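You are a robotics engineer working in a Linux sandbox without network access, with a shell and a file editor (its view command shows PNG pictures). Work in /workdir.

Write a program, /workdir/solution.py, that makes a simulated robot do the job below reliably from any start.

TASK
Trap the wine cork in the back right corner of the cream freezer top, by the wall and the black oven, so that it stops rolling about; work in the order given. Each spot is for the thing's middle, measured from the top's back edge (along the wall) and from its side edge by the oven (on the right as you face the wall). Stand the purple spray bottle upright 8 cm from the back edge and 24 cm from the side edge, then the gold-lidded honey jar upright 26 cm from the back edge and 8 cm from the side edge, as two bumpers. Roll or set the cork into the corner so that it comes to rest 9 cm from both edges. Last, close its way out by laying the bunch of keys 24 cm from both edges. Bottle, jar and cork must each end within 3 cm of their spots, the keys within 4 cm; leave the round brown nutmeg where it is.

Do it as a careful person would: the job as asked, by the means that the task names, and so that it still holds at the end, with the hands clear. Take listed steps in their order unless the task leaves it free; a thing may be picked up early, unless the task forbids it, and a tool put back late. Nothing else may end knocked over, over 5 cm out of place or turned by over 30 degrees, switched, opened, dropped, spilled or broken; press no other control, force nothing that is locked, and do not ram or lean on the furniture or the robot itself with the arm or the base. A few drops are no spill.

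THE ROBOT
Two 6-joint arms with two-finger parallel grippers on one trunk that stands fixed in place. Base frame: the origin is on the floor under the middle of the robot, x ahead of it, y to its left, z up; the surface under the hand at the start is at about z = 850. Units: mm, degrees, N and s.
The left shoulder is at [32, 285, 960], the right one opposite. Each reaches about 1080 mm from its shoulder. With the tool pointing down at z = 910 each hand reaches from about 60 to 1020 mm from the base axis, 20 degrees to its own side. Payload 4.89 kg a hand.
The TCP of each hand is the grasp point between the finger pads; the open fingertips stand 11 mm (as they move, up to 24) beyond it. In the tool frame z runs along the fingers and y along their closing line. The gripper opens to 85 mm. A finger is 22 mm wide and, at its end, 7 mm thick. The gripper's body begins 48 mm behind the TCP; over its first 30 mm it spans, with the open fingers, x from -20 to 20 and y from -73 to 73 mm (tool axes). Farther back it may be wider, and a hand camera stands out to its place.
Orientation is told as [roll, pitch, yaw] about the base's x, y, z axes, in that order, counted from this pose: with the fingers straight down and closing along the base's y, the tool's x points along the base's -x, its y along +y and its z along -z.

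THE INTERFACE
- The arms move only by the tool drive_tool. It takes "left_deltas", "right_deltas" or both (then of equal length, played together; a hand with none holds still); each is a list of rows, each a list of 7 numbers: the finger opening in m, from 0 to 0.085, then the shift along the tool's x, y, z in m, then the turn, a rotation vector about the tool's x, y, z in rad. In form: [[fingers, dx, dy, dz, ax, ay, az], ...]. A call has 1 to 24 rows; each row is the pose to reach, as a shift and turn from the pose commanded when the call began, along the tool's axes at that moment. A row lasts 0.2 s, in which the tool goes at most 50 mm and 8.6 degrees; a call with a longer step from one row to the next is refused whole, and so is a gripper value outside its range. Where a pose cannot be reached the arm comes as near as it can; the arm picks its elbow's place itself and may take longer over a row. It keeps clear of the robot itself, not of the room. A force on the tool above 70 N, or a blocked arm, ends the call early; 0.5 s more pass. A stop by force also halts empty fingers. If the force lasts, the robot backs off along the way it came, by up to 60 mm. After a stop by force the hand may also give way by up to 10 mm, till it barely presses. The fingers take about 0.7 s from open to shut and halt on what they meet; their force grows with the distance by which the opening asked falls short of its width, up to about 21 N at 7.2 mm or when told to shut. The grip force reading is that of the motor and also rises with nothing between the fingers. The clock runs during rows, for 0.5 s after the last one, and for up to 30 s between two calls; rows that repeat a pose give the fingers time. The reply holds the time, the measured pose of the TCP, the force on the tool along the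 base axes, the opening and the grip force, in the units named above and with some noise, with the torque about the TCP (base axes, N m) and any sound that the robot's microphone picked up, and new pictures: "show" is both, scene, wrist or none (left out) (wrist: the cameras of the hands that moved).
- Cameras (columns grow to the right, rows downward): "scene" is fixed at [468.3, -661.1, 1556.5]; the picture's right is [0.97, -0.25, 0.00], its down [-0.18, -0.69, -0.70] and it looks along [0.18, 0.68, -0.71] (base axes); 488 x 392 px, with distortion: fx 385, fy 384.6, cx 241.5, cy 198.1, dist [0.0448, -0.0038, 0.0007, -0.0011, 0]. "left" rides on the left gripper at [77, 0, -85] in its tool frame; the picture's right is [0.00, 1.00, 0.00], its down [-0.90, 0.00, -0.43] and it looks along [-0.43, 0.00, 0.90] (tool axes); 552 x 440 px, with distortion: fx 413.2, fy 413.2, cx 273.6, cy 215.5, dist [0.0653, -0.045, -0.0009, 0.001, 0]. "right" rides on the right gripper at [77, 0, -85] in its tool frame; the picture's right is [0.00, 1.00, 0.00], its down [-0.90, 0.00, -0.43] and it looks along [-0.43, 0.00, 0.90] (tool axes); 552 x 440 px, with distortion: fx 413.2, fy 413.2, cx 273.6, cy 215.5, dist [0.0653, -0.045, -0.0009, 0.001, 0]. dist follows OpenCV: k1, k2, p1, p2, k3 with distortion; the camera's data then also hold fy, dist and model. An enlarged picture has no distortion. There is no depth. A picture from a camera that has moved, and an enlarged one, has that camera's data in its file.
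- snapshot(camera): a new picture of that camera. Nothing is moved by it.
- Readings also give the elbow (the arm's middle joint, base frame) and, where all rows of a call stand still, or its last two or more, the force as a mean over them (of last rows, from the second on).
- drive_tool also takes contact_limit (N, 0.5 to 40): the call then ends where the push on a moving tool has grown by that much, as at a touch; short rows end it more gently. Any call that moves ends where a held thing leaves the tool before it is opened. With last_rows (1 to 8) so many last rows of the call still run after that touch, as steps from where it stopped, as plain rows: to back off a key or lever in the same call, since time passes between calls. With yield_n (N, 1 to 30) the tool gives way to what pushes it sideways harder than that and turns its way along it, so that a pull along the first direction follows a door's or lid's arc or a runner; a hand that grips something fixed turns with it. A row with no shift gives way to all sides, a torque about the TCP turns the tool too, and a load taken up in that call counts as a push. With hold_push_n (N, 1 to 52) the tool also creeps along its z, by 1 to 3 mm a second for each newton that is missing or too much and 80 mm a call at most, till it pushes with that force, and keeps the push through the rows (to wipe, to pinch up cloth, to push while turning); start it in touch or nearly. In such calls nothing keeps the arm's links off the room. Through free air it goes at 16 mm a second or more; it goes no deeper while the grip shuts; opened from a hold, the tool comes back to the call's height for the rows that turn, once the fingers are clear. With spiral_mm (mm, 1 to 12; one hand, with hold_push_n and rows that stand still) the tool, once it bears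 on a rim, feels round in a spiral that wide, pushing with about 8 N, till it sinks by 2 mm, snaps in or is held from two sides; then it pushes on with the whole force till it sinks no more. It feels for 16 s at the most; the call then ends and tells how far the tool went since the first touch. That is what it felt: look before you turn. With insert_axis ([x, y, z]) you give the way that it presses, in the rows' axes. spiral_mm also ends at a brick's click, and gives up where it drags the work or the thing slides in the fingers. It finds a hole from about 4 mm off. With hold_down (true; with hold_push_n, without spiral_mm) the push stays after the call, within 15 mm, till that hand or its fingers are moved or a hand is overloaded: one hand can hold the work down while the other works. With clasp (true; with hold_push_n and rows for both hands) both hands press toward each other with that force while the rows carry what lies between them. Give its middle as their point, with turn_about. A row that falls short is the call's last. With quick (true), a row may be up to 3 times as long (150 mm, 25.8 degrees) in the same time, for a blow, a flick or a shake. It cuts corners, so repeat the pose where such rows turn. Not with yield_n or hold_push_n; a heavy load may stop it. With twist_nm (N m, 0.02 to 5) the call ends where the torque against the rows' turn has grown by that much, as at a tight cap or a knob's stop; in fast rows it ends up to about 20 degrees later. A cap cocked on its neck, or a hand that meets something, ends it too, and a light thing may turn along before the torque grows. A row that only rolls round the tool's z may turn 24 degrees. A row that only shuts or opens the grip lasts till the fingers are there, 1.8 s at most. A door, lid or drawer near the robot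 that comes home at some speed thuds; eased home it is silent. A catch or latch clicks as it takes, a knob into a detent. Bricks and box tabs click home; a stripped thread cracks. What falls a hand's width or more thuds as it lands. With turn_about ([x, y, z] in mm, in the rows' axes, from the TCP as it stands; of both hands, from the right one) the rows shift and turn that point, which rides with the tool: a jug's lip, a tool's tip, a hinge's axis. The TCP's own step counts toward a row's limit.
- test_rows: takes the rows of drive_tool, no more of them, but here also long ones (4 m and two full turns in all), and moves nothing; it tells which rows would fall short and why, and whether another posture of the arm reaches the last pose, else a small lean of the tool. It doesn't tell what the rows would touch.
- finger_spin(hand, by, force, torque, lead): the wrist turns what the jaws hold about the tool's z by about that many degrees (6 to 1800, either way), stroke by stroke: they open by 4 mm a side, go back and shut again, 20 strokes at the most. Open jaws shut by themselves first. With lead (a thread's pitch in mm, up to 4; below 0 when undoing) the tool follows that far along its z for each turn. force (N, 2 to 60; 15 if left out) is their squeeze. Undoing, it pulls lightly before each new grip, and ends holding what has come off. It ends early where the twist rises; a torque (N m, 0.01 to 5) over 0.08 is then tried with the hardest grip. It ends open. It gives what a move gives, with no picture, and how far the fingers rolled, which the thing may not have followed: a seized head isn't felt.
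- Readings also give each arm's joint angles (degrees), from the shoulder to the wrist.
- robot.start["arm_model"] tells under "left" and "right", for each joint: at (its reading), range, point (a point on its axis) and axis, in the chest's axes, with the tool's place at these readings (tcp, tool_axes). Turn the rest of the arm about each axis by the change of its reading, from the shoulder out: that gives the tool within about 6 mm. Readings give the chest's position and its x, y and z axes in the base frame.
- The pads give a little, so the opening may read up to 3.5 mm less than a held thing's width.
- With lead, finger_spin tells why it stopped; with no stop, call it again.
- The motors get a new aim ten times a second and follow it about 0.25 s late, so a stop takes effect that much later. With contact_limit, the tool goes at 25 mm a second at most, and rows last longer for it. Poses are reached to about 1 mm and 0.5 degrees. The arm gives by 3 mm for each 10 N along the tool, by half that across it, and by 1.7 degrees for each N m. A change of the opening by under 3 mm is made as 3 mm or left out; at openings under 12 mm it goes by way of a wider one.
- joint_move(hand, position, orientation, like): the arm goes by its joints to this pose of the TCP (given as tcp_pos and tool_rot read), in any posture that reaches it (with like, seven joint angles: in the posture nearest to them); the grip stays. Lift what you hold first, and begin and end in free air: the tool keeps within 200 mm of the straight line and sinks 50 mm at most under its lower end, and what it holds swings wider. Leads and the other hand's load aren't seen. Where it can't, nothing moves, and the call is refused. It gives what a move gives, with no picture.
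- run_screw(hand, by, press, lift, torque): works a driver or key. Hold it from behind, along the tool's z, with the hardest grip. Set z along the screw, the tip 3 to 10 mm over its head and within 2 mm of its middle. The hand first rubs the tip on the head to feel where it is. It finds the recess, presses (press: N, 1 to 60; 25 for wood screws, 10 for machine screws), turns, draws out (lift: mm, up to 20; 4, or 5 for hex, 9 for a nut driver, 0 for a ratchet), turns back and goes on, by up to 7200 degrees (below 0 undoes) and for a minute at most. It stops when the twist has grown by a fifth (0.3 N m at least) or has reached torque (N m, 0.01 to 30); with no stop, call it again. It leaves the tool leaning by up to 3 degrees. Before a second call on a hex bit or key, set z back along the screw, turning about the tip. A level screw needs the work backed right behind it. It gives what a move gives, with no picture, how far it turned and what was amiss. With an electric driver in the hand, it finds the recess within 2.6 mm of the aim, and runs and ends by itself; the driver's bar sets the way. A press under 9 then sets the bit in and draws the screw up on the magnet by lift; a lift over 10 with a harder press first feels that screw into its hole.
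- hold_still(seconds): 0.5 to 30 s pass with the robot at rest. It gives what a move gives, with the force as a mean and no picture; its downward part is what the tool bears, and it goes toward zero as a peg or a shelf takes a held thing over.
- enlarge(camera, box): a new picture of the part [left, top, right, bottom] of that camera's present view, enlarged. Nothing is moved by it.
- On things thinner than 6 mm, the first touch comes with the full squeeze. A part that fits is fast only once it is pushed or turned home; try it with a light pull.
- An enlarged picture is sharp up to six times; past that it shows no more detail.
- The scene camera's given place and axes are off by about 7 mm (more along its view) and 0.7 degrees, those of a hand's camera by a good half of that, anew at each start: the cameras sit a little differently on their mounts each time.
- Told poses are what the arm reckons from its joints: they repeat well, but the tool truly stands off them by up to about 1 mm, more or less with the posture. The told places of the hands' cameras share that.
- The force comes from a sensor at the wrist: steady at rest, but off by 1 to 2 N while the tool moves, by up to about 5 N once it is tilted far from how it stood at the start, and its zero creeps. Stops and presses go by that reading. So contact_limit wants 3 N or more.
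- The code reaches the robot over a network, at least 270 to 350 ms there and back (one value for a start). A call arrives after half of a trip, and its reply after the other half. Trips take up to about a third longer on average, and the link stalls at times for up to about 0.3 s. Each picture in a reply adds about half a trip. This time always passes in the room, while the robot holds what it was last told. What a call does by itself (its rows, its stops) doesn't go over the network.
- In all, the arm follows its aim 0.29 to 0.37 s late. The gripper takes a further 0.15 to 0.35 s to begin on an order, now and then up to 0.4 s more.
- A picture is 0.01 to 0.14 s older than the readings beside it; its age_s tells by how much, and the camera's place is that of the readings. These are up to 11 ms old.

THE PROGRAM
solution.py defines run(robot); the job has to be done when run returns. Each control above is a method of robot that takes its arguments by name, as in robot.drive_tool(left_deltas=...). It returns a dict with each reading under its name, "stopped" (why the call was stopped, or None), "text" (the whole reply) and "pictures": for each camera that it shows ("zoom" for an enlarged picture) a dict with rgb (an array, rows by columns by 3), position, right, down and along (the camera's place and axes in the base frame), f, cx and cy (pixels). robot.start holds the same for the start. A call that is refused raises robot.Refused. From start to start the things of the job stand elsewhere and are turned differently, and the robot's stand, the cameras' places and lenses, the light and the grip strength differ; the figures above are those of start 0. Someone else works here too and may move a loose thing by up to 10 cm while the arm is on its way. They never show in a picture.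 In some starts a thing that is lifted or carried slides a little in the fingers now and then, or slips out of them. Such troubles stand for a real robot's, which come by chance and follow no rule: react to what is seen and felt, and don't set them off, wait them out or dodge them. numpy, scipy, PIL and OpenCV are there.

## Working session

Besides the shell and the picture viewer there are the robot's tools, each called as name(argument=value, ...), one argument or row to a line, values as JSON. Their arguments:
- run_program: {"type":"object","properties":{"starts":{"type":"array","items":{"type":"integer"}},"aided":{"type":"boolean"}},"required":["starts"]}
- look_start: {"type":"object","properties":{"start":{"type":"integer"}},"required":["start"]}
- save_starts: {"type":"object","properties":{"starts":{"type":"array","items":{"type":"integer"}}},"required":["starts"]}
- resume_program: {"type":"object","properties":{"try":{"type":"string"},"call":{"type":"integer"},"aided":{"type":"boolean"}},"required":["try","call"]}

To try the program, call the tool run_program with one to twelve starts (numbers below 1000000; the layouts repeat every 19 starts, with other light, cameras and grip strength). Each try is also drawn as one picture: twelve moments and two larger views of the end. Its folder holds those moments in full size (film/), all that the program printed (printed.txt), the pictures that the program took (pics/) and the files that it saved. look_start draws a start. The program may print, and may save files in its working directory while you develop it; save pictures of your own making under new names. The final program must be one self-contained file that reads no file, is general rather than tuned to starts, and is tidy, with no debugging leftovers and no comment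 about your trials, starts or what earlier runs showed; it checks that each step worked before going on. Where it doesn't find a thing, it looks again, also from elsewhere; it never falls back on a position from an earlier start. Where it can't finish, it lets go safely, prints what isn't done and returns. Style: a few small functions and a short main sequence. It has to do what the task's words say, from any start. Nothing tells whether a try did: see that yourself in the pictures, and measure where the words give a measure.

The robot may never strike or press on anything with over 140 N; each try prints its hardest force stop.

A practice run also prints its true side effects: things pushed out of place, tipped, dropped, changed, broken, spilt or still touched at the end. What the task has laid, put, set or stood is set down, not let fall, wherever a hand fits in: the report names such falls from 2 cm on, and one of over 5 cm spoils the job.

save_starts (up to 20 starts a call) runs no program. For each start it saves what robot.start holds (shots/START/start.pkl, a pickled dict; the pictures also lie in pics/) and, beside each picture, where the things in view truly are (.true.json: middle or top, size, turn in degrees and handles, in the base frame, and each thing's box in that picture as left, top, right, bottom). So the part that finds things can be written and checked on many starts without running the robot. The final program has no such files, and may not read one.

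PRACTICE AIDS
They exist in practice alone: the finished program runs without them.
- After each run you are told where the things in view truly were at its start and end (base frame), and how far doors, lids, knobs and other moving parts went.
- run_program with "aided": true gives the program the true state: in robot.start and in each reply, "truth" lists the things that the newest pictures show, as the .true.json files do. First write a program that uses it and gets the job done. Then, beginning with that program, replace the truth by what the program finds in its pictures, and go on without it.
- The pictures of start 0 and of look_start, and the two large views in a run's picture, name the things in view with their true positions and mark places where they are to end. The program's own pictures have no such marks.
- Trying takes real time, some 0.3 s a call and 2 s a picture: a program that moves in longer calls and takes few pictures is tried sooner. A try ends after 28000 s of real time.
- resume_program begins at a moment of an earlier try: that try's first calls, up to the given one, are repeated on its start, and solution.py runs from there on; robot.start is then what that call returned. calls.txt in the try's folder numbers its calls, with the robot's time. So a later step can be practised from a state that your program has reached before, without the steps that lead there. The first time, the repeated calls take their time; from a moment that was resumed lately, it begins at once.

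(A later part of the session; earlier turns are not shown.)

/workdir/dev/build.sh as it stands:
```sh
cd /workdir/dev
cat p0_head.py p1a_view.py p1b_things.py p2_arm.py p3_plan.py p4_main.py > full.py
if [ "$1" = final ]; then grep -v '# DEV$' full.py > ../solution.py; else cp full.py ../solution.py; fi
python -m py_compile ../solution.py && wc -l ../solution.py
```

```bash
cd /workdir; ls; ls dev; cd dev; sh build.sh; wc -l ../solution.py; cat ../solution.py
```

```text
__pycache__
dev
pics
runs
shots
solution.py
start0
a.png
aided_main.py
aided_solution.py
b.png
base.py
build.sh
full.py
geo.py
m0.png
m12.png
m16.png
m4.png
m8.png
mm.png
mock.py
mont.py
p0_head.py
p1a_view.py
p1b_things.py
p2_arm.py
p3_plan.py
p4_main.py
rv.py
rv2.py
sheet.png
sheet.py
shots.py
tbundle.py
tbundle2.py
tcal.py
tcol.py
tdisp.py
tedge.py
tfeat.py
tfind.py
tfind2.py
tmos.py
tplan.py
trect.py
treplay.py
treplay2.py
truth.py
tshow.py
tslip.py
tstat.py
ttop.py
949 ../solution.py
949 ../solution.py
"""Trap the cork in the back right corner of the freezer top with a bottle, a jar and keys.

Lengths are in mm, angles in degrees. A tool pose is [x, y, z, yaw, tilt]: the closing line of
the fingers is always level, and the tilt is a turn about it. A thing's place is [x, y, yaw].
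"""
from dataclasses import dataclass
from itertools import product, takewhile

import cv2
import numpy as np
from scipy.optimize import least_squares, minimize
from scipy.sparse.csgraph import dijkstra
from scipy.spatial.transform import Rotation

TOP_Z = 850.0
TOP_SIZE = np.array([570.0, 554.0])     # depth and width of the freezer top
WALL_GAP = 46.0                         # from the top's back edge to the wall
OVEN = (-470.0, 52.0, 1230.0)           # its front, near side and height, from the top's corner
OPEN = 85.0
CARRY_HEIGHT = 28.0
STAND_OFF = 90.0
MOST_MOVES = 25
EDGE_MARGIN = 6.0                       # the top reaches about so far beyond its visible back edge
CAMERA_AT = np.array([77.0, 0.0, -85.0])
CAMERA_ALONG = np.array([-0.43, 0.0, 0.903])

# Spots: distance from the back edge, distance from the side edge, tolerance.
SPOTS = {"bottle": (80, 240, 30), "jar": (260, 80, 30), "cork": (90, 90, 30), "keys": (240, 240, 40)}
# Upright cylinders (radius, height) that enclose the things.
BULK = {"bottle": (42, 187), "jar": (37, 100), "cork": (23, 21), "keys": (75, 12), "nutmeg": (13, 17)}
TALL = ("bottle", "jar")
# Poses of the right hand over the top's middle that show all its edges; the left hand mirrors them.
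SURVEY = [(-120, -40, 1290, 0, -15), (-100, -60, 1230, -90, -10), (-60, 20, 1220, 100, -10),
          (-90, 0, 1200, 165, -15), (110, -20, 1100, 10, 0)]


np.set_printoptions(suppress=True, linewidth=200)  # DEV
SHOTS = []  # DEV
def log(*a):  # DEV
    print(*a, file=open('log.txt', 'a'))  # DEV


class Trouble(Exception):
    """A step did not work as planned."""


class Impasse(Exception):
    """The job cannot be finished."""


def heading(yaw):
    yaw = np.radians(yaw)
    return np.stack([np.cos(yaw), np.sin(yaw)], -1)


def wrap(angle, period=360.0):
    return (angle + period / 2) % period - period / 2


def norm(v):
    return np.linalg.norm(v, axis=-1)


def tool_axes(poses):
    """The tool's x, y and z axes, as matrix rows, at each pose."""
    yaw, tilt = np.radians(poses[..., 3]), np.radians(poses[..., 4])
    c, s, ct, st = np.cos(yaw), np.sin(yaw), np.cos(tilt), np.sin(tilt)
    rows = [[-c * ct, -s * ct, -st], [-s, c, 0 * c], [c * st, s * st, -ct]]
    return np.stack([np.stack(row, -1) for row in rows], -2)


def backed_off(poses, distance):
    """The poses drawn back along the fingers."""
    poses = np.array(poses, float)
    poses[..., :3] -= distance * tool_axes(poses)[..., 2, :]
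    return poses


def raised(pose, height):
    return pose + np.array([0, 0, height, 0, 0])


def finger_tip(opening):
    """How far the fingertips stand beyond the TCP."""
    return np.sqrt(57.0 ** 2 - (opening / 2 - 5) ** 2) - 33


@dataclass
class Top:
    """The freezer top: its back right corner, the direction toward the wall and its width."""
    corner: np.ndarray
    yaw: float
    width: float = TOP_SIZE[1]

    def axes(self):
        return heading([self.yaw, self.yaw - 90])

    def to_base(self, uv):
        return self.corner + np.asarray(uv) @ self.axes()

    def to_top(self, xy):
        return (xy - self.corner) @ self.axes().T

    def grid(self, border, step):
        """Rows of points over the top."""
        u, v = (np.linspace(border - size, -border, int((size - 2 * border) / step) + 1) for size in TOP_SIZE)
        return self.to_base(np.dstack(np.meshgrid(u, v)))

    def inset(self, xy):
        """How far inside the edges a point lies."""
        return (TOP_SIZE / 2 - np.abs(self.to_top(xy) + TOP_SIZE / 2)).min(-1)


# ---------------------------------------------------------------- seeing the top

def on_top(xy, height=0.0):
    """Points at a height over the top."""
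    xy = np.asarray(xy, float)
    return np.concatenate([xy, np.full(xy.shape[:-1] + (1,), TOP_Z + height)], -1)


def box(xs, ys, zs):
    return np.array(list(product(xs, ys, zs)), float)


class View:
    """A picture of a hand's camera, with colours as logarithms: brightness, redness, blueness."""

    def __init__(self, picture, arm):
        self.arm = arm
        self.lens = np.array([[picture["f"], 0, picture["cx"]], [0, picture["fy"], picture["cy"]], [0, 0, 1]])
        self.dist = np.array(picture["dist"], float)
        self.position = np.array(picture["position"], float)
        self.axes = np.array([picture["right"], picture["down"], picture["along"]], float)
        r, g, b = np.log(cv2.GaussianBlur(picture["rgb"].astype(np.float32), (0, 0), 0.8) + 4).transpose(2, 0, 1)
        self.colour = np.dstack([g, r - g, b - g])
        self.clear = np.ones(g.shape, bool)
        half, tip = arm.width / 2, finger_tip(arm.width)
        for side in (-1, 1):
            finger = np.vstack([box((-15, 15), (side * (half - 4), side * (half + 17)), (tip + 4, -25)),
                                box((-24, 24), (side * (half - 8), side * 76), (tip - 38, -40))])
            self.clear &= ~self.outline(arm.pose[:3] + finger @ arm.axes, np.zeros(6))

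    def camera(self, error=None):
        """The camera's place and axes, allowing for how it sits on its mount."""
        error = self.arm.mount_error if error is None else error
        return self.position + error[:3] @ self.axes, cv2.Rodrigues(np.radians(error[3:]))[0] @ self.axes

    def project(self, points, error=None):
        position, axes = self.camera(error)
        local = (points - position) @ axes.T
        flat = local[..., :2] / np.maximum(local[..., 2:], 5)
        square = np.minimum((flat ** 2).sum(-1, keepdims=True), 0.8)
        k1, k2, p1, p2, k3 = self.dist
        flat = flat * (1 + square * (k1 + square * (k2 + square * k3)) + 2 * (flat @ [p2, p1])[..., None].clip(-0.01, 0.01)) + square * [p2, p1]
        return flat * self.lens.diagonal()[:2] + self.lens[:2, 2]

    def locate(self, pixels, height=0.0, error=None):
        """Where the pixels' rays meet the level plane at a height over the top."""
        position, axes = self.camera(error)
        flat = cv2.undistortPoints(np.reshape(pixels, (-1, 1, 2)).astype(float), self.lens, self.dist)[:, 0]
        rays = flat @ axes[:2] + axes[2]
        return (position + rays * (TOP_Z + height - position[2]) / rays[:, 2:])[:, :2]

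    def hull(self, points, error=None):
        """The corners of the points' convex hull, in sixteenths of a pixel."""
        return cv2.convexHull(np.int32(16 * self.project(points, error)))

    def outline(self, points, error=None):
        """The pixels inside the convex hull of the points."""
        return cv2.fillConvexPoly(np.zeros(self.clear.shape, np.uint8), self.hull(points, error), 1, shift=4) > 0

    def lookup(self, image, points):
        """The image's values at points, and zero where these are out of view."""
        pixels = np.array(self.project(points), np.float32, ndmin=3)
        return cv2.remap(np.float32(image), pixels, None, cv2.INTER_LINEAR)

    def sample(self, xy):
        """The colours at a grid of points on the top, and which of them are in view."""
        return self.lookup(self.colour, on_top(xy)), self.lookup(self.clear, on_top(xy)) > 0.99

    def over(self, top):
        """The pixels that show the top or what lies on it."""
        rows, columns = np.mgrid[:self.clear.shape[0]:4, :self.clear.shape[1]:4] + 1.5
        inset = top.inset(self.locate(np.dstack([columns, rows]), 5)).reshape(rows.shape)
        return cv2.resize(inset, self.clear.shape[::-1]) > 2

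    def top_colours(self, top):
        colour, seen = self.sample(top.grid(5, 6))
        return colour[seen]

    def is_cream(self, colours):
        return norm((colours - self.arm.cream) / [1, 0.15, 0.25]) < 1

    def tint(self, top):
        """The colours against that of the bare top in this picture; its redness is taken from nearby."""
        colours = self.top_colours(top)
        bare = colours[self.is_cream(colours)]
        tint = self.colour - (np.median(bare, 0) if len(bare) > 20 else self.arm.cream)
        bare = np.float32(self.is_cream(self.colour) & self.clear & self.over(top))
        for window in ((401, 401), (151, 151)):
            tint[..., 1] -= cv2.blur(tint[..., 1] * bare, window) / (cv2.blur(bare, window) + 0.02)
            bare *= tint[..., 1] < 0.06
        return tint


def rough_top(views):
    """Lay a rectangle of the top's size over what has the colour of the surface between the hands."""
    ends = np.array([view.arm.pose[:2] for view in views])
    between = np.linspace(*ends, 40)[4:-4, None] + np.linspace([-50, 0], [50, 0], 11)
    creams = [np.median(colour[seen], 0) for colour, seen in (view.sample(between) for view in views)]
    steps, best = np.arange(-600, 600, 5.0), (-np.inf, None)
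    for yaw in np.arange(15, 76, 2.5):
        frame = Top(ends.mean(0) + [100, 0], yaw)
        grid, votes = frame.to_base(np.stack(np.meshgrid(steps, steps, indexing="ij"), -1)), 0
        for view, cream in zip(views, creams):
            colour, seen = view.sample(grid)
            votes += seen * np.clip(1.5 - norm((colour - cream) / [0.3, 0.12, 0.14]), -1, 1)
        score = cv2.blur(votes, tuple(np.int32(TOP_SIZE[::-1] / 5)), borderType=cv2.BORDER_CONSTANT)
        if score.max() > best[0]:
            middle = steps[list(np.unravel_index(score.argmax(), score.shape))]
            best = (score.max(), Top(frame.to_base(middle + TOP_SIZE / 2), yaw))
    return best[1]


def edge_pixels(view, top, reach):
    """Pixels on the back, right and left edge: the first sharp change of colour on the way out."""
    found, across = [], np.arange(-reach, reach, 0.5)
    along_back, along_side = np.arange(20 - TOP_SIZE[1], -15, 3.0), np.arange(60 - TOP_SIZE[0], -15, 3.0)
    strips = [np.stack(np.meshgrid(across, along_back), -1), np.stack(np.meshgrid(across, along_side)[::-1], -1),
              np.stack(np.meshgrid(-top.width - across, along_side)[::-1], -1)]
    for strip in map(top.to_base, strips):
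        colour, seen = view.sample(strip)
        slope = norm(np.gradient(cv2.GaussianBlur(colour, (0, 0), 1.5), axis=1) * [1, 2, 2])
        peak = (slope > np.maximum(0.008, 0.4 * slope.max(1, keepdims=True))) & (slope > np.roll(slope, -1, 1))
        first = peak.argmax(1)
        rows = np.flatnonzero(seen.all(1) & (first > 2) & (first < len(across) - 3))[::3]
        found.append(view.project(on_top(strip[rows, first[rows]])))
    return found


def fit_top(views, top, reach):
    """Fit the top's corner and how each camera sits on its mount to the edges in all pictures.

    Returns the top, and how many points agree with the less well seen of the corner's two edges.
    """
    arms = list(dict.fromkeys(view.arm for view in views))
    edges = [(view, edge, pixels) for view in views
             for edge, pixels in enumerate(edge_pixels(view, top, reach)) if len(pixels)]
    prior = np.concatenate([top.corner, [top.yaw, TOP_SIZE[1]], np.zeros(6 * len(arms))])
    spread = [50, 50, 10, 4] + [3, 3, 3, 0.3, 0.3, 0.3] * len(arms)

    def gaps(x):
        guess, errors = Top(x[:2], x[2]), dict(zip(arms, x[4:].reshape(-1, 6)))
        return [guess.to_top(view.locate(pixels, 0, errors[view.arm]))[:, min(edge, 1)] + (edge == 2) * x[3]
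                for view, edge, pixels in edges]

    def misfit(x):
        softened = [0.5 * gap / (1 + (gap / (0.15 * reach)) ** 2) ** 0.35 for gap in gaps(x)]
        return np.concatenate([*softened, (x - prior) / spread])

    x = least_squares(misfit, np.concatenate([prior[:4], *(arm.mount_error for arm in arms)]), x_scale="jac").x
    for arm, error in zip(arms, x[4:].reshape(-1, 6)):
        arm.mount_error = error
    support = np.zeros(3)
    for (_, edge, _), gap in zip(edges, gaps(x)):
        support[edge] += (np.abs(gap) < 2).sum()
    log('fit_top', reach, np.round(x, 1), 'support', support)  # DEV
    return Top(x[:2], x[2], x[3]), support[:2].min()


# ---------------------------------------------------------------- seeing the things

def column(*rings, x=0.0, y=0.0):
    """Points on level rings, each given as (height, radius)."""
    return np.array([[*([x, y] + radius * heading(a)), z] for z, radius in rings for a in range(0, 360, 20)])


# The convex parts of each thing in its own frame, with their colours; later parts hide earlier ones.
PARTS = {
    "bottle": [("purple", column((2, 33), (10, 35), (76, 35), (125, 14))),
               ("white", column((125, 14), (142, 14), (165, 10))),
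               ("white", box((33, 41), (-4, 4), (123, 163))),
               ("white", box((33, 41), (-7, 7), (166, 182))),
               ("white", np.vstack([box((-27, 33), (-11, 11), (161, 172)), box((-4, 33), (-10, 10), (186,))]))],
    "jar": [(None, column((0, 37), (75, 37), (86, 31))), ("gold", column((86, 30.5), (100, 30.5)))],
    "keys": [(None, np.array([[-76, 18, 0], [-76, -24, 0], [-38, -66, 0], [20, -64, 0], [-8, 68, 0], [-38, 63, 0]])),
             ("black", box((7, 56), (-13.5, 13.5), (0, 12))),
             ("black", column((8, 10.5), x=-16, y=23)), ("black", column((9, 10.5), x=-32, y=-1)),
             ("blue", column((11, 10.5), x=-9, y=-22))],
    "cork": [("brown", column((-21, 10.5), (21, 10.5), x=10.5)[:, ::-1])],
    "nutmeg": [("brown", column((1, 5), (4, 9.5), (8.5, 11), (13, 9.5), (16, 5)))],
}
ROUND = ("jar", "nutmeg")
LEAST_GRADE = {"bottle": 0.15, "jar": 0.4, "keys": 0.45, "cork": 0.5, "nutmeg": 0.35}
# Conditions on brightness, redness and blueness against the top's own: 1 is well met, -1 is not at all.
COLOURS = {
    "purple": lambda v, r, b: [(r + b - 0.25) / 0.08, (r + 0.04) / 0.04, (v + 0.95) / 0.15],
    "white": lambda v, r, b: [np.maximum(0.6 * v + b - 0.12, 0) / 0.15, (0.3 - r - b) / 0.08, (v + 0.4) / 0.15],
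    "gold": lambda v, r, b: [(-0.31 - b) / 0.1, (v + 0.65) / 0.15],
    "black": lambda v, r, b: [(-0.7 - v) / 0.2, (-0.04 - 0.25 * v - r) / 0.05, (0.6 + r - b) / 0.1],
    "blue": lambda v, r, b: [(b - r - 0.42) / 0.12],
    "brown": lambda v, r, b: [(r - 0.08 * v - 0.098) / 0.035, (0.1 - b) / 0.05, (b + 0.75) / 0.1, -v / 0.1],
    None: lambda v, r, b: [0 * v],
}


def placed(points, place):
    """Points of a thing's own frame in the base frame."""
    return on_top(place[:2] + points[:, :2] @ heading([place[2], place[2] + 90])) + points * [0, 0, 1]


@dataclass
< truncated lines 370-676 >
... *(Grip([skew, skew + 180], ANY_TILT, (0, 10.5), (0, 0, 15), 21, 44 + abs(skew) / 2,
                    penalty=60 + 3 * abs(skew)) for skew in SKEWS)],
    "keys": [Grip([0, 180], SLIGHT_TILT, (31, 6), (0, 0, 19.5), 28, 52)],
}


@dataclass
class Plan:
    name: str
    arm: Arm
    grip: Grip
    pick: np.ndarray
    carry: np.ndarray
    put: np.ndarray


def load_balls(name, place, pose):
    """Balls, in the tool frame, that enclose a thing held at that pose."""
    radius, height = BULK[name]
    if name == "keys":
        balls = [[*(place[:2] + (radius - 18) * heading(a)), TOP_Z + 12, 18] for a in range(0, 360, 30)]
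    else:
        balls = [[*place[:2], TOP_Z + z, radius + 2] for z in np.arange(10, height - 5, 25)]
    balls = np.array(balls)
    balls[:, :3] = (balls[:, :3] - pose[:3]) @ tool_axes(pose).T
    return balls


def awkwardness(poses, gap):
    """A cost for leaning, for a far turn of the wrist and for little room."""
    return np.abs(poses[:, 4]) + 0.1 * np.abs(poses[:, 3]) + 3 * np.maximum(30 - gap, 0)


def workable(room, poses):
    """Those of the poses that the hand can get in and out of, with their costs."""
    gap = room.approach_clearance(poses)
    return poses[gap > 5], awkwardness(poses, gap)[gap > 5]


def pairings(world, arm, name, grip, goal):
    """(cost, pick pose, put pose) for the ways of moving a thing with this arm and grip."""
    place, room = world.places[name], Room(world, arm, grip.opening, name)
    turns = [-offset for offset in grip.yaws] if grip.point[0] else [0]
    for turn in turns:
        offsets = [-turn] if grip.point[0] else grip.yaws
        yaws = [wrap(place[2] + offset) + lap for offset in offsets for lap in (-360, 0, 360)]
        picks, pick_cost = workable(room, grip.poses(place[:2], yaws, grip.tilts, turn))
        puts, put_cost = workable(room, grip.poses(goal, range(-195, 196, 10), grip.tilts, turn))
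        for earlier in world.picks:     # what has been tried in vain is less likely to work
            pick_cost += 20 * (norm((picks - earlier) * [1, 1, 0, 0.7, 2]) < 15)
        for pick, cost in zip(picks, pick_cost):
            costs = cost + put_cost + 0.15 * norm(puts[:, 3:] - pick[3:]) + grip.penalty
            costs[puts[:, 4] != pick[4]] += grip.roll_penalty
            yield from ((costs[i], pick, puts[i]) for i in np.argsort(costs)[:4] if costs[i] < np.inf)


def plan_move(world, name, goal):
    """The handiest way to bring a thing to the goal, carrying it low; None if there is none."""
    options = [(cost, arm, grip, pick, put) for arm in world.arms for grip in GRIPS[name]
               for cost, pick, put in pairings(world, arm, name, grip, goal)]
    options.sort(key=lambda option: option[0])
    for cost, arm, grip, pick, put in options[:4] + options[4::max(1, len(options) // 8)]:
        room = Room(world, arm, grip.width, name, load_balls(name, world.places[name], pick))
        carry = room.carry_route(pick, put, CARRY_HEIGHT)
        if carry is not None:
            log('plan', name, arm.side, 'cost', round(cost), 'grip', GRIPS[name].index(grip), np.round(pick), np.round(put), 'vias', len(carry) - 2, 'of', len(options))  # DEV
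            return Plan(name, arm, grip, pick, carry, put)
    return None


def free_spots(world, name):
    """Places where a thing is in nobody's way, the roomiest first."""
    spots = world.top.grid(BULK[name][0] + 30, 50).reshape(-1, 2)
    taken = [(other, place[:2]) for other, place in world.places.items()] + [(other, world.spot(other)) for other in SPOTS]
    room = np.min([norm(spots - xy) - BULK[other][0] for other, xy in taken], 0)
    return spots[np.argsort(-room)][:4]


def viewpoints(world, arm, target):
    """Poses from which this arm's camera looks at the target, with costs: the straighter down the better."""
    poses = np.array([[*target, yaw, tilt] for yaw in range(-195, 196, 15) for tilt in range(-50, 21, 5)], float)
    for nearer in (0, 30, 60):
        distance = max(TOP_Z + 320 - target[2], 230) - nearer
        lookouts, axes = poses.copy(), tool_axes(poses)
        lookouts[:, :3] -= (CAMERA_AT + distance * CAMERA_ALONG) @ axes
        slant = np.degrees(np.arccos(np.clip(-(CAMERA_ALONG @ axes)[:, 2], -1, 1)))
        cost = slant + 0.2 * nearer + 0.02 * norm(lookouts - arm.pose) + 0.06 * np.abs(poses[:, 3] - arm.pose[3]) + 0.1 * np.abs(poses[:, 4])
        free = Room(world, arm).clearance(lookouts) > 35
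        yield from ((c, arm, pose) for c, pose in zip(cost[free], lookouts[free]))


# ---------------------------------------------------------------- keeping track

class World:
    """The arms, the top and where the things on it were last seen."""

    def __init__(self, robot):
        self.arms = [Arm(robot, "left"), Arm(robot, "right")]
        self.places, self.tries, self.picks = {}, dict.fromkeys(SPOTS, 0), []
        views = [View(robot.start["pictures"][arm.side], arm) for arm in self.arms]
        self.top, _ = fit_top(views, rough_top(views), 22)

    def spot(self, name):
        return self.top.to_base([EDGE_MARGIN - SPOTS[name][0], -SPOTS[name][1]])

    def off_spot(self, name):
        """The thing's distance from its spot, as a share of what is allowed."""
        return norm(self.places[name][:2] - self.spot(name)) / SPOTS[name][2] if name in self.places else np.inf

    def astray(self):
        """The things that are not well on their spots; the more tries, the more of the tolerance may be used."""
        return [name for name in SPOTS if self.off_spot(name) > min(0.4 + 0.05 * self.tries[name], 0.7)]

    def park(self, but=None):
        for arm in self.arms:
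            if arm is not but and norm(arm.pose - arm.home) > 20:
                arm.go(Room(self, arm).free_route(arm.home))

    def travel(self, arm, pose):
        self.park(but=arm)
        arm.opening = OPEN
        arm.go(Room(self, arm).free_route(pose))

    def tour(self, arm, shift):
        """Views of the whole top and its edges."""
        for x, y, z, yaw, tilt in SURVEY:
            pose = np.array([x, y * arm.mirror, z, yaw * arm.mirror, tilt], float)
            pose[:2] += self.top.to_base(shift - TOP_SIZE / 2)
            poses = np.repeat([pose], 30, 0)
            poses[:, :2] = np.linspace(pose[:2], arm.home[:2], 30)
            for pose in poses[Room(self, arm).clearance(poses) > 30][:1]:
                self.travel(arm, pose)
                yield arm.view()

    def survey(self):
        """Measure the top, calibrate the cameras on it and see where everything is."""
        for arm in self.arms:
            arm.go([[*arm.pose[:2], arm.home[2], 0, 0], arm.home])
        views = []
        for shift in ([0, 0], [60, -60], [-40, 60]):
            views += [view for arm in self.arms for view in self.tour(arm, shift)]
            for reach in (20, 8, 5):
                self.top, support = fit_top(views, self.top, reach)
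            if support >= 25:
                break
        else:
            raise Impasse("the edges of the top are not to be made out")
        for arm in self.arms:
            arm.cream = np.median(np.vstack([view.top_colours(self.top) for view in views if view.arm is arm]), 0)
        self.observe(views)
        for name in PARTS:
            if name not in self.places:
                self.search(name)

    def observe(self, views, wanted=None):
        """Note where the things are; returns whether the wanted one was seen."""
        seen = False
        for name in PARTS:
            sightings = [s for view in views for s in Finder(view, name, self.top, self.places).sightings()]
            best = max(sightings, key=Sighting.grade, default=None)
            if best: log('   ', name, np.round(best.place, 1), 'uv', np.round(self.top.to_top(best.place[:2])), 'fit %.2f share %.2f' % (best.fit, best.share))  # DEV
            if best is None or best.grade() < LEAST_GRADE[name]:
                continue
            if name == wanted or name not in self.places:
                self.places[name], seen = best.place, seen or name == wanted
            elif best.grade() > LEAST_GRADE[name] + 0.2 and norm(best.place[:2] - self.places[name][:2]) > 15:
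                log('OTHER MOVED', name, np.round(self.places[name]), np.round(best.place))  # DEV
                self.places[name] = best.place
        return seen

    def look(self, name, xy, aside=None):
        """Look down on a place, perhaps from elsewhere than a given pose; returns whether the thing was seen."""
        options = [option for arm in self.arms for option in viewpoints(self, arm, on_top(xy, BULK[name][1]))
                   if aside is None or min(norm(option[2][:3] - pose[:3]) for pose in aside) > 110]
        if not options:
            return False
        _, arm, pose = min(options, key=lambda option: option[0])
        self.travel(arm, pose)
        return self.observe([arm.view()], name)

    def search(self, name):
        """Look for a thing all over the top."""
        self.places.pop(name, None)
        return any(self.look(name, xy) for xy in self.top.grid(90, 170).reshape(-1, 2))

    def locate(self, name):
        """Get a good look at a thing from above; if it is not where it was, look from elsewhere."""
        for _ in range(3):
            aim = self.places[name][:2] if name in self.places else None
            if aim is not None and (self.look(name, aim) or self.look(name, aim, [arm.pose for arm in self.arms])):
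                if norm(self.places[name][:2] - aim) < 30:
                    return
            elif not self.search(name):
                raise Impasse(f"the {name} is nowhere to be seen")

    def confirm(self, arm, name, leeway):
        """Check from close by that a thing is still where it was; returns the small correction."""
        finder = Finder(arm.view(), name, self.top, self.places)
        sighting = finder.judge(finder.refine(self.places[name], turn=0))
        shift = sighting.place[:2] - self.places[name][:2]
        log('    confirm', name, np.round(shift, 1), 'fit %.2f share %.2f' % (sighting.fit, sighting.share))  # DEV
        if sighting.fit < 0.15 or norm(shift) > leeway:
            raise Trouble(f"the {name} is no longer where it was")
        self.places[name] = sighting.place
        return shift


# ---------------------------------------------------------------- the job

def next_move(world, name):
    """A move to the thing's spot; failing that, one that clears its way or brings it within better reach."""
    plan = plan_move(world, name, world.spot(name))
    if plan:
        return plan
    ends = np.array([world.spot(name), world.places[name][:2]])
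    in_way = [other for other in SPOTS if other != name and other in world.places and world.off_spot(other) > 1
              and norm(ends - world.places[other][:2]).min() < BULK[name][0] + BULK[other][0] + 50]
    for thing in [*in_way, name]:
        world.locate(thing)
        plan = next(filter(None, (plan_move(world, thing, spot) for spot in free_spots(world, thing))), None)
        if plan:
            return plan
    raise Trouble(f"there is no way to move the {name}")


def reach_for(world, plan):
    """Bring the open fingers round the thing, watching that it stays where it is."""
    arm = plan.arm
    shift = world.confirm(arm, plan.name, 12)
    plan.pick[:2] += shift
    plan.carry[0, :2] += shift
    arm.opening = plan.grip.opening
    arm.go([backed_off(plan.pick, BULK[plan.name][1] - plan.grip.point[1] + 25)], 20)
    world.confirm(arm, plan.name, 5 + 2 * world.tries[plan.name])
    arm.go([plan.pick], 5, contact_limit=6)


def check_held(plan):
    if not plan.arm.holding or abs(plan.arm.width - plan.grip.width) > 6:
        raise Trouble(f"the {plan.name} is not properly in the fingers")


def carry(plan):
    """Take the thing and carry it just above the top; stop as soon as it touches anything."""
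    arm = plan.arm
    empty = arm.weigh()
    arm.grip(0)
    check_held(plan)
    arm.go(plan.carry[:1], 10)
    check_held(plan)
    if plan.grip.weight and arm.weigh() - empty < plan.grip.weight / 2:
        raise Trouble(f"the {plan.name} did not come off the top")
    arm.go(plan.carry[1:], 15, contact_limit=3 if plan.grip.weight else 6)
    check_held(plan)


def set_down(world, plan):
    """Lower whatever is held until it touches the top, and note where the thing is now."""
    arm, place = plan.arm, world.places[plan.name]
    if arm.holding:
        arm.drive([[*arm.pose[:2], min(plan.pick[2], plan.put[2]) - 4, *arm.pose[3:]]], 2.5, contact_limit=4)
    turn = arm.pose[3] - plan.pick[3]
    xy = arm.pose[:2] + (place[:2] - plan.pick[:2]) @ heading([turn, turn + 90])
    world.places[plan.name] = np.array([*xy, place[2] + turn])


def let_go(world, plan):
    """Open the hand and draw it back along its fingers, or upward where there is no room for that."""
    arm = plan.arm
    arm.grip(plan.grip.opening)
    back = backed_off(arm.pose, STAND_OFF)
    free = Room(world, arm, arm.opening, plan.name).clearance(np.linspace(arm.pose, back, 5)).min() > -3
    arm.go([back if free else raised(arm.pose, 70)], 20)


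def move(world, plan):
    """Carry out a plan; whatever happens, it ends with the thing on the top and the hand drawn back."""
    stand_off = backed_off(plan.pick, STAND_OFF)
    world.picks.append(plan.pick)
    world.travel(plan.arm, stand_off)
    try:
        reach_for(world, plan)
    except Trouble:
        plan.arm.go([stand_off], 20)
        raise
    try:
        carry(plan)
    finally:
        set_down(world, plan)
        let_go(world, plan)


def first_astray(world):
    """Look at the things in the order of work, as far as the first that is not on its spot."""
    for name in SPOTS:
        world.locate(name)
        log('OFF', name, round(world.off_spot(name) * SPOTS[name][2], 1))  # DEV
        if name in world.astray():
            break
    return next(iter(world.astray()), None)


def arrange(world):
    """Move one thing after the other; before each move and at the end, see that the earlier ones have stayed."""
    for _ in range(MOST_MOVES):
        try:
            name = first_astray(world)
            if name is None:
                return
            world.tries[name] += 1
            move(world, next_move(world, name))
        except Trouble as trouble:
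            print(f"Looking again: {trouble}.")
            log('TROUBLE', trouble)  # DEV
    raise Impasse("too many moves have gone wrong")


def run(robot):
    world = World(robot)
    try:
        world.survey()
        arrange(world)
    except (Impasse, Trouble, robot.Refused) as trouble:
        print(f"Stopped: {trouble}. Not known to be in place: {', '.join(world.astray()) or 'nothing'}.")
    finally:  # DEV
        import pickle; pickle.dump((SHOTS, world.top.corner, world.top.yaw), open('views.pkl', 'wb'))  # DEV
    try:
        world.park()
    except (Trouble, robot.Refused) as trouble:
        print(f"The hands are not parked: {trouble}.")
```

```bash
cd /workdir; sed -n 300,680p solution.py
```

```text
    "gold": lambda v, r, b: [(-0.31 - b) / 0.1, (v + 0.65) / 0.15],
    "black": lambda v, r, b: [(-0.7 - v) / 0.2, (-0.04 - 0.25 * v - r) / 0.05, (0.6 + r - b) / 0.1],
    "blue": lambda v, r, b: [(b - r - 0.42) / 0.12],
    "brown": lambda v, r, b: [(r - 0.08 * v - 0.098) / 0.035, (0.1 - b) / 0.05, (b + 0.75) / 0.1, -v / 0.1],
    None: lambda v, r, b: [0 * v],
}


def placed(points, place):
    """Points of a thing's own frame in the base frame."""
    return on_top(place[:2] + points[:, :2] @ heading([place[2], place[2] + 90])) + points * [0, 0, 1]


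@dataclass
class Sighting:
    place: np.ndarray
    fit: float      # of the colours to the shape: 1 at best
    share: float    # of the thing that is in view

    def grade(self):
        return self.fit - (1 - self.share)


class Finder:
    """Lays the shape of one thing over the colours of a view."""

    def __init__(self, view, name, top, places):
        self.view, self.name, self.top = view, name, top
        self.colours, self.shapes = zip(*PARTS[name])
        self.main = next(i for i, colour in enumerate(self.colours) if colour)
        self.clear = view.clear.copy()
        for other in takewhile(name.__ne__, PARTS):
            for _, points in PARTS[other] if other in places else []:
                self.clear &= ~view.outline(placed(points, places[other]))
        tint = view.tint(top).transpose(2, 0, 1)
        counted = self.clear & (view.over(top) | (name in TALL))
        votes = {colour: np.min(COLOURS[colour](*tint), 0).clip(-1, 1) * counted for colour in {None, *self.colours}}
        self.votes = np.array([votes[colour] for colour in (None, *self.colours)])

    def paint(self, place):
        """For each pixel, the number of the part that shows there, from 1."""
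        parts = np.zeros(self.clear.shape, np.uint8)
        for number, points in enumerate(self.shapes, 1):
            cv2.fillConvexPoly(parts, self.view.hull(placed(points, place)), number, shift=4)
        return parts

    def score(self, place):
        parts = self.paint(place).ravel()
        pixels = np.flatnonzero(parts)
        return self.votes.reshape(len(self.votes), -1)[parts[pixels], pixels].sum()

    def refine(self, place, turn=10.0):
        """The best place near a guess; with no turn, the yaw is kept."""
        simplex = place + np.vstack([[-2, -2, 0], np.diag([4, 4, turn])])
        options = {"initial_simplex": simplex, "xatol": 0.3, "fatol": np.inf, "maxfev": 200}
        return minimize(lambda p: -self.score(p), place, method="Nelder-Mead", options=options).x

    def judge(self, place):
        """Weigh the right colours inside the shape against the main colour just outside it."""
        parts = self.paint(place)
        inside = np.array([False, *map(bool, self.colours)])[parts] & self.clear
        near = cv2.distanceTransform(np.uint8(parts != self.main + 1), cv2.DIST_L2, 3) < 0.15 * np.sqrt(inside.sum())
        rim = self.votes[self.main + 1][near & (parts == 0)].clip(0)
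        fit = self.score(place) / (inside.sum() + 20) - 1.5 * rim.sum() / (len(rim) + 20)
        corners = [placed(points * [1.2, 1.2, 1], place) for colour, points in PARTS[self.name] if colour]
        shares = [self.view.lookup(self.clear, points).mean() for points in corners]
        return Sighting(place, fit, (shares[0] + np.mean(shares)) / 2)

    def sightings(self):
        """Places on the top that fit the largest patches of the thing's main colour."""
        patches = cv2.morphologyEx(np.uint8(self.votes[self.main + 1] > 0), cv2.MORPH_OPEN, np.ones((7, 7)))
        _, _, stats, middles = cv2.connectedComponentsWithStats(patches)
        centre, reach = self.shapes[self.main].mean(0), BULK[self.name][0] / 3
        spots = [self.view.locate(middles[i], centre[2])[0] for i in 1 + np.argsort(-stats[1:, 4])]
        shifts = [np.zeros(2), *reach * heading(range(0, 360, 45)) * [1.2, 1.6]]
        yaws = [0] if self.name in ROUND else range(0, 360, 20)
        for spot in [spot for spot in spots if self.top.inset(spot) > -20][:3]:
            guesses = [np.array([*spot + (shift - centre[:2]) @ heading([yaw, yaw + 90]), yaw])
                       for yaw, shift in product(yaws, shifts)]
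            place = max(map(self.refine, sorted(guesses, key=self.score)[-3:]), key=self.score)
            if self.top.inset(place[:2]) > 0:
                yield self.judge(place)

# ---------------------------------------------------------------- the arms

def hand_balls(opening):
    """Balls (x, y, z, radius in the tool frame) that enclose the fingers, and the rest of the hand."""
    tip, half = finger_tip(opening), opening / 2
    fingers = [(x, s * (half + 6.5), tip - z, 6.5) for x, s, z in product((-5, 5), (-1, 1), (5, 15, 25, 35))]
    body = [(0, s * y, z, 17) for s in (-1, 1) for y, z in ((half + 16, tip - 48), (56, -70), (55, -90))]
    body += [(0, y, -72, 24) for y in (-25, 0, 25)] + [(0, 0, z, 42) for z in (-120, -155, -190, -225, -262)]
    body += [(81, 0, -102, 22), (55, 0, -118, 10), (-42, 0, -107, 26)]
    return np.array(fingers), np.array(body)


class Arm:
    """One arm: its reach and shape, and its moves."""

    def __init__(self, robot, side):
        self.robot, self.side, self.opening = robot, side, OPEN
        self.mirror = 1 if side == "right" else -1
        self.mount_error, self.cream = np.zeros(6), None
        model = robot.start["arm_model"][side]
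        joints, across, tcp = np.array(model["point"]), np.array(model["axis"][1]), np.array(model["tcp"])
        self.base = joints[0] + robot.start["chest position"]
        self.upper, self.fore = (norm(np.cross(joints[a] - joints[b], across)) for a, b in ((3, 1), (4, 3)))
        self.offset = (tcp - joints[0]) @ across
        self.wrist = norm(np.cross(tcp - joints[5], model["tool_axes"][2]))
        self.length = (tcp - joints[5]) @ model["tool_axes"][2]
        self.home = np.array([420, -330 * self.mirror, 1210, 0, 0], float)
        self.pose = np.zeros(5)
        self.read(robot.start)

    def read(self, reply):
        turn = Rotation.from_euler("xyz", reply[self.side + "_tool_rot"], degrees=True)
        self.axes = (turn.as_matrix() * [-1, 1, -1]).T
        yaw = np.degrees(np.arctan2(-self.axes[1, 0], self.axes[1, 1]))
        tilt = -np.degrees(np.arcsin(self.axes[0, 2]))
        self.pose = np.array([*reply[self.side + "_tcp_pos"], self.pose[3] + wrap(yaw - self.pose[3]), tilt])
        self.width, self.force = reply[self.side + "_grip_width"], reply[self.side + "_wrist_force"]
        self.holding = reply[self.side + "_finger_force"] > 5 and self.width > 8

    def view(self):
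        reply = self.robot.snapshot(camera=self.side)  # DEV
        SHOTS.append(dict(side=self.side, opening=self.width, pose=self.pose, pic=reply['pictures'][self.side], truth=reply.get('truth'), mount=self.mount_error, cream=self.cream))  # DEV
        log('view', len(SHOTS) - 1, self.side)  # DEV
        return View(reply["pictures"][self.side], self)  # DEV
        return View(self.robot.snapshot(camera=self.side)["pictures"][self.side], self)

    def links(self, poses):
        """Whether each pose is reached with room to spare, and points along the forearm and wrist."""
        x, y, z = np.moveaxis(tool_axes(poses), -2, 0)
        centre = poses[:, :3] - self.length * z
        flat = (centre - self.base)[:, :2]
        swing = np.arctan2(flat[:, 1], flat[:, 0]) - np.arcsin(np.clip(self.offset / norm(flat), -1, 1))
        out = np.stack([np.cos(swing), np.sin(swing), 0 * swing], -1)
        across = np.cross([0, 0, 1], out)
        link = np.cross(z, across)
        square = norm(link)
        link /= square[:, None]
        knuckle = centre - self.wrist * link
        far, high = ((knuckle - self.base) * out).sum(-1), knuckle[:, 2] - self.base[2]
        span = np.hypot(far, high)
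        bend = np.clip((self.upper ** 2 + span ** 2 - self.fore ** 2) / (2 * self.upper * span), -1, 1)
        rise = (np.arctan2(high, far) + np.arccos(bend))[:, None]
        elbow = self.base + self.upper * (np.cos(rise) * out + np.sin(rise) * [0, 0, 1])
        end = knuckle - self.offset * across
        roll = np.degrees(np.arctan2((link * y).sum(-1), -(link * x).sum(-1)))
        ok = (span < self.upper + self.fore - 8) & (far > 200) & (square > 0.5) & ((link * out).sum(-1) > 0.3)
        ok &= (np.abs(roll) < 168) & (np.abs(np.degrees(swing) - poses[:, 3] - roll) < 90)
        points = [elbow + t * (end - elbow) for t in (0.3, 0.5, 0.65, 0.8, 0.9)]
        points += [end + t * (knuckle - end) for t in (-0.1, 0.15, 0.4, 0.7)]
        points += [knuckle + t * (centre - knuckle) for t in (-0.1, 0.3, 0.7, 1.1)]
        return ok, np.stack(points, 1)

    def drive(self, way, step=40.0, **options):
        """Go through the poses, easing in and out; returns why it was stopped, or None."""
        way = np.array([self.pose, *way])
        legs = np.diff(way, axis=0)
        rows = np.maximum(norm(legs[:, :3]) / step, norm(legs[:, 3:]) / min(7.0, step / 4))
        marks = np.concatenate([[0], np.cumsum(rows + 1e-6)])
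        count = int(np.ceil(marks[-1]))
        times = np.cumsum([0.3, 0.7] + [1.0] * (count - 1) + [0.7, 0.3] if step > 10 else [1.0] * count)
        poses = np.stack([np.interp(times / times[-1] * marks[-1], marks, c) for c in way.T], -1)
        for chunk in np.array_split(poses, -(-len(poses) // 24)):
            shifts = (chunk[:, :3] - self.pose[:3]) @ self.axes.T / 1000
            turns = Rotation.from_matrix(self.axes @ tool_axes(chunk).transpose(0, 2, 1)).as_rotvec()
            stopped = self.send(np.hstack([shifts, turns]), **options)
            if stopped:
                return stopped
            if norm(self.pose[:3] - chunk[-1, :3]) > 10 or norm(self.pose[3:] - chunk[-1, 3:]) > 4:
                return "fell short"
        return None

    def send(self, deltas, **options):
        rows = [[self.opening / 1000, *map(float, row)] for row in deltas]
        reply = self.robot.drive_tool(**{self.side + "_deltas": rows}, **options)
        self.read(reply)
        log(self.side, len(rows), np.round(self.pose, 1), 'w', self.width, 'ff', reply[self.side + '_finger_force'], 'F', reply[self.side + '_wrist_force'], 'T', reply[self.side + '_torque'], 'stop', reply['stopped'], 't', reply['time'])  # DEV
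        return reply["stopped"]

    def go(self, way, step=40.0, **options):
        stopped = self.drive(way, step, **options)
        if stopped:
            raise Trouble(f"the {self.side} arm stopped: {stopped}")

    def grip(self, opening):
        self.opening = opening
        self.send(np.zeros((3, 6)))

    def weigh(self):
        """The downward force on the hand at rest."""
        self.send(np.zeros((4, 6)))
        return -self.force[2]

# ---------------------------------------------------------------- planning

class Room:
    """What one arm has to keep clear of, with a given opening and perhaps a load in its fingers.

    A tall thing that has not been found is taken to stand anywhere on the top.
    """

    def __init__(self, world, arm, opening=OPEN, without=None, load=()):
        self.top, self.arm = world.top, arm
        self.things = [(place[:2], *BULK[name]) for name, place in world.places.items() if name != without]
        self.things += [(self.top.to_base(-TOP_SIZE / 2), norm(TOP_SIZE) / 2, BULK[name][1])
                        for name in TALL if name not in world.places]
        self.other = next(a for a in world.arms if a is not arm).home
        fingers, body = hand_balls(opening)
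        self.balls = np.vstack([fingers, np.reshape(load, (-1, 4)), body])
        self.low = len(self.balls) - len(body)

    def clearance(self, poses):
        """The least gap to anything at each pose; far below zero where the arm does not reach."""
        ok, links = self.arm.links(poses)
        points = poses[ok, None, :3] + self.balls[:, :3] @ tool_axes(poses[ok])
        points = np.concatenate([points, links[ok]], 1)
        radii = np.concatenate([self.balls[:, 3], np.full(links.shape[1], 44.0)])
        x, y, z = np.moveaxis(points, -1, 0)
        u, v = np.moveaxis(self.top.to_top(points[..., :2]), -1, 0)
        gap = np.minimum(WALL_GAP - u, norm(np.maximum(np.stack([OVEN[0] - u, OVEN[1] - v, z - OVEN[2]], -1), 0)))
        gap[:, self.low:] = np.minimum(gap, z - TOP_Z)[:, self.low:]
        gap = np.minimum(gap, np.hypot(np.maximum(np.hypot(x - self.other[0], y - self.other[1]) - 130, 0),
                                       np.maximum(self.other[2] - 40 - z, 0)))
        for (cx, cy), radius, height in self.things:
            gap = np.minimum(gap, np.hypot(np.maximum(np.hypot(x - cx, y - cy) - radius, 0),
                                           np.maximum(z - TOP_Z - height, 0)))
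        result = np.full(len(poses), -1000.0)
        result[ok] = (gap - radii).min(1, initial=1000.0)
        return result

    def approach_clearance(self, poses):
        """The least gap on the way in along the fingers and straight up to the carrying height."""
        gap = self.clearance(poses)
        for along in [backed_off(poses, STAND_OFF * t) for t in (1, 0.66, 0.33)] + [raised(poses, CARRY_HEIGHT)]:
            free = gap > 0
            gap[free] = np.minimum(gap[free], self.clearance(along[free]))
        return gap

    def route(self, start, end, vias, margin):
        """The shortest way over some of the via poses that keeps the margin, or None."""
        weights = np.array([1, 1, 1, 1.5, 3])
        nodes = np.vstack([start, end, vias[self.clearance(vias) > margin][:80]])
        own = np.clip(self.clearance(nodes) - 2, -10, margin)
        cost = norm((nodes[:, None] - nodes) * weights) + 60
        checked = set()
        while True:
            length, before = dijkstra(cost, indices=1, return_predecessors=True)
            if np.isinf(length[0]):
                return None
            path = [0]
            while path[-1] != 1:
                path.append(before[path[-1]])
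            for a, b in zip(path, path[1:]):
                if (a, b) not in checked:
                    checked.add((a, b))
                    line = np.linspace(nodes[a], nodes[b], int(cost[a, b] / 12))[1:-1]
                    ends = [own[n] + 0.15 * norm((line - nodes[n]) * weights) for n in (a, b)]
                    if (self.clearance(line) < np.minimum(np.minimum(*ends), margin)).any():
                        cost[a, b] = cost[b, a] = np.inf
                        break
            else:
                return nodes[path[1:]]

    def free_route(self, end):
        """A way for the empty hand."""
        start, rng = self.arm.pose, np.random.default_rng(0)
        vias = start + rng.random((600, 1)) * (end - start) + rng.uniform(-1, 1, (600, 5)) * [200, 200, 0, 30, 25]
        vias[:, 2] = rng.uniform(TOP_Z + 120, TOP_Z + 420, len(vias))
        for margin in (45, 25, 10):
            way = self.route(start, end, vias, margin)
            if way is not None:
                return way
        raise Trouble(f"no free way for the {self.arm.side} arm")

    def carry_route(self, start, end, height):
        """A way for a load at a height over the top, round the other things, or None."""
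        start, end, rng = raised(start, height), raised(end, height), np.random.default_rng(0)
        vias = start + rng.random((1500, 1)) * (end - start)
        vias[:, :2] = self.top.to_base(rng.uniform(70 - TOP_SIZE, [-50, -50], (len(vias), 2)))
        vias[:, 3] += rng.uniform(-50, 50, len(vias))
        for margin in (25, 12):
            way = self.route(start, end, vias, margin)
            if way is not None:
                return np.vstack([start, way])
        return None


@dataclass
class Grip:
    """A way to take a thing."""
    yaws: list          # of the tool, from the thing's own yaw
    tilts: list
    point: tuple        # where the thing is held: ahead of its middle, and above the top
    pad: tuple          # where that point lies in the tool frame
    width: float
    opening: float
    weight: float = 0.0             # in N, where it is enough to be felt
    penalty: float = 0.0
    roll_penalty: float = np.inf    # for putting the thing down turned about the closing line

    def poses(self, middle, yaws, tilts, turn):
        """Tool poses for the thing with its middle there and its own yaw at tool yaw + turn."""
        poses = np.array([[0, 0, TOP_Z + self.point[1], yaw, tilt] for yaw, tilt in product(yaws, tilts)], float)
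        poses[:, :2] = middle + self.point[0] * heading(poses[:, 3] + turn)
        axes = tool_axes(poses)
        poses[:, :3] -= self.pad @ axes
        lowest = poses[:, 2] + finger_tip(self.width) * axes[:, 2, 2] - 11 * np.abs(axes[:, 0, 2])
        poses[:, 2] += np.maximum(TOP_Z + 2 - lowest, 0)
        return poses


ANY_TILT, SLIGHT_TILT = range(-55, 56, 5), range(-15, 16, 5)
SKEWS = (0, -15, 15, -30, 30)       # a light thing turns into line as the fingers close
GRIPS = {
    "bottle": [Grip([skew, skew + 180], ANY_TILT, (0, 170), (0, 0, 0), 22, OPEN if skew else 70,
                    weight=3.2, penalty=3 * abs(skew)) for skew in SKEWS],
    "jar": [Grip(range(0, 360, 15), SLIGHT_TILT, (0, 62), (0, 0, 0), 72, OPEN, weight=6.0)],
    "cork": [Grip([-90, 90], ANY_TILT, (0, 10.5), (3, 0, 13.5), 42, 66, roll_penalty=50),
             *(Grip([skew, skew + 180], ANY_TILT, (0, 10.5), (0, 0, 15), 21, 44 + abs(skew) / 2,
                    penalty=60 + 3 * abs(skew)) for skew in SKEWS)],
    "keys": [Grip([0, 180], SLIGHT_TILT, (31, 6), (0, 0, 19.5), 28, 52)],
}


@dataclass
class Plan:
    name: str
    arm: Arm
    grip: Grip
    pick: np.ndarray
    carry: np.ndarray
    put: np.ndarray


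def load_balls(name, place, pose):
    """Balls, in the tool frame, that enclose a thing held at that pose."""
    radius, height = BULK[name]
    if name == "keys":
        balls = [[*(place[:2] + (radius - 18) * heading(a)), TOP_Z + 12, 18] for a in range(0, 360, 30)]
    else:
        balls = [[*place[:2], TOP_Z + z, radius + 2] for z in np.arange(10, height - 5, 25)]
    balls = np.array(balls)
    balls[:, :3] = (balls[:, :3] - pose[:3]) @ tool_axes(pose).T
    return balls


def awkwardness(poses, gap):
    """A cost for leaning, for a far turn of the wrist and for little room."""
    return np.abs(poses[:, 4]) + 0.1 * np.abs(poses[:, 3]) + 3 * np.maximum(30 - gap, 0)


def workable(room, poses):
    """Those of the poses that the hand can get in and out of, with their costs."""
    gap = room.approach_clearance(poses)
    return poses[gap > 5], awkwardness(poses, gap)[gap > 5]


def pairings(world, arm, name, grip, goal):
    """(cost, pick pose, put pose) for the ways of moving a thing with this arm and grip."""
    place, room = world.places[name], Room(world, arm, grip.opening, name)
    turns = [-offset for offset in grip.yaws] if grip.point[0] else [0]
    for turn in turns:
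        offsets = [-turn] if grip.point[0] else grip.yaws
        yaws = [wrap(place[2] + offset) + lap for offset in offsets for lap in (-360, 0, 360)]
        picks, pick_cost = workable(room, grip.poses(place[:2], yaws, grip.tilts, turn))
        puts, put_cost = workable(room, grip.poses(goal, range(-195, 196, 10), grip.tilts, turn))
        for earlier in world.picks:     # what has been tried in vain is less likely to work
            pick_cost += 20 * (norm((picks - earlier) * [1, 1, 0, 0.7, 2]) < 15)
        for pick, cost in zip(picks, pick_cost):
            costs = cost + put_cost + 0.15 * norm(puts[:, 3:] - pick[3:]) + grip.penalty
            costs[puts[:, 4] != pick[4]] += grip.roll_penalty
            yield from ((costs[i], pick, puts[i]) for i in np.argsort(costs)[:4] if costs[i] < np.inf)


def plan_move(world, name, goal):
    """The handiest way to bring a thing to the goal, carrying it low; None if there is none."""
    options = [(cost, arm, grip, pick, put) for arm in world.arms for grip in GRIPS[name]
               for cost, pick, put in pairings(world, arm, name, grip, goal)]
    options.sort(key=lambda option: option[0])
```

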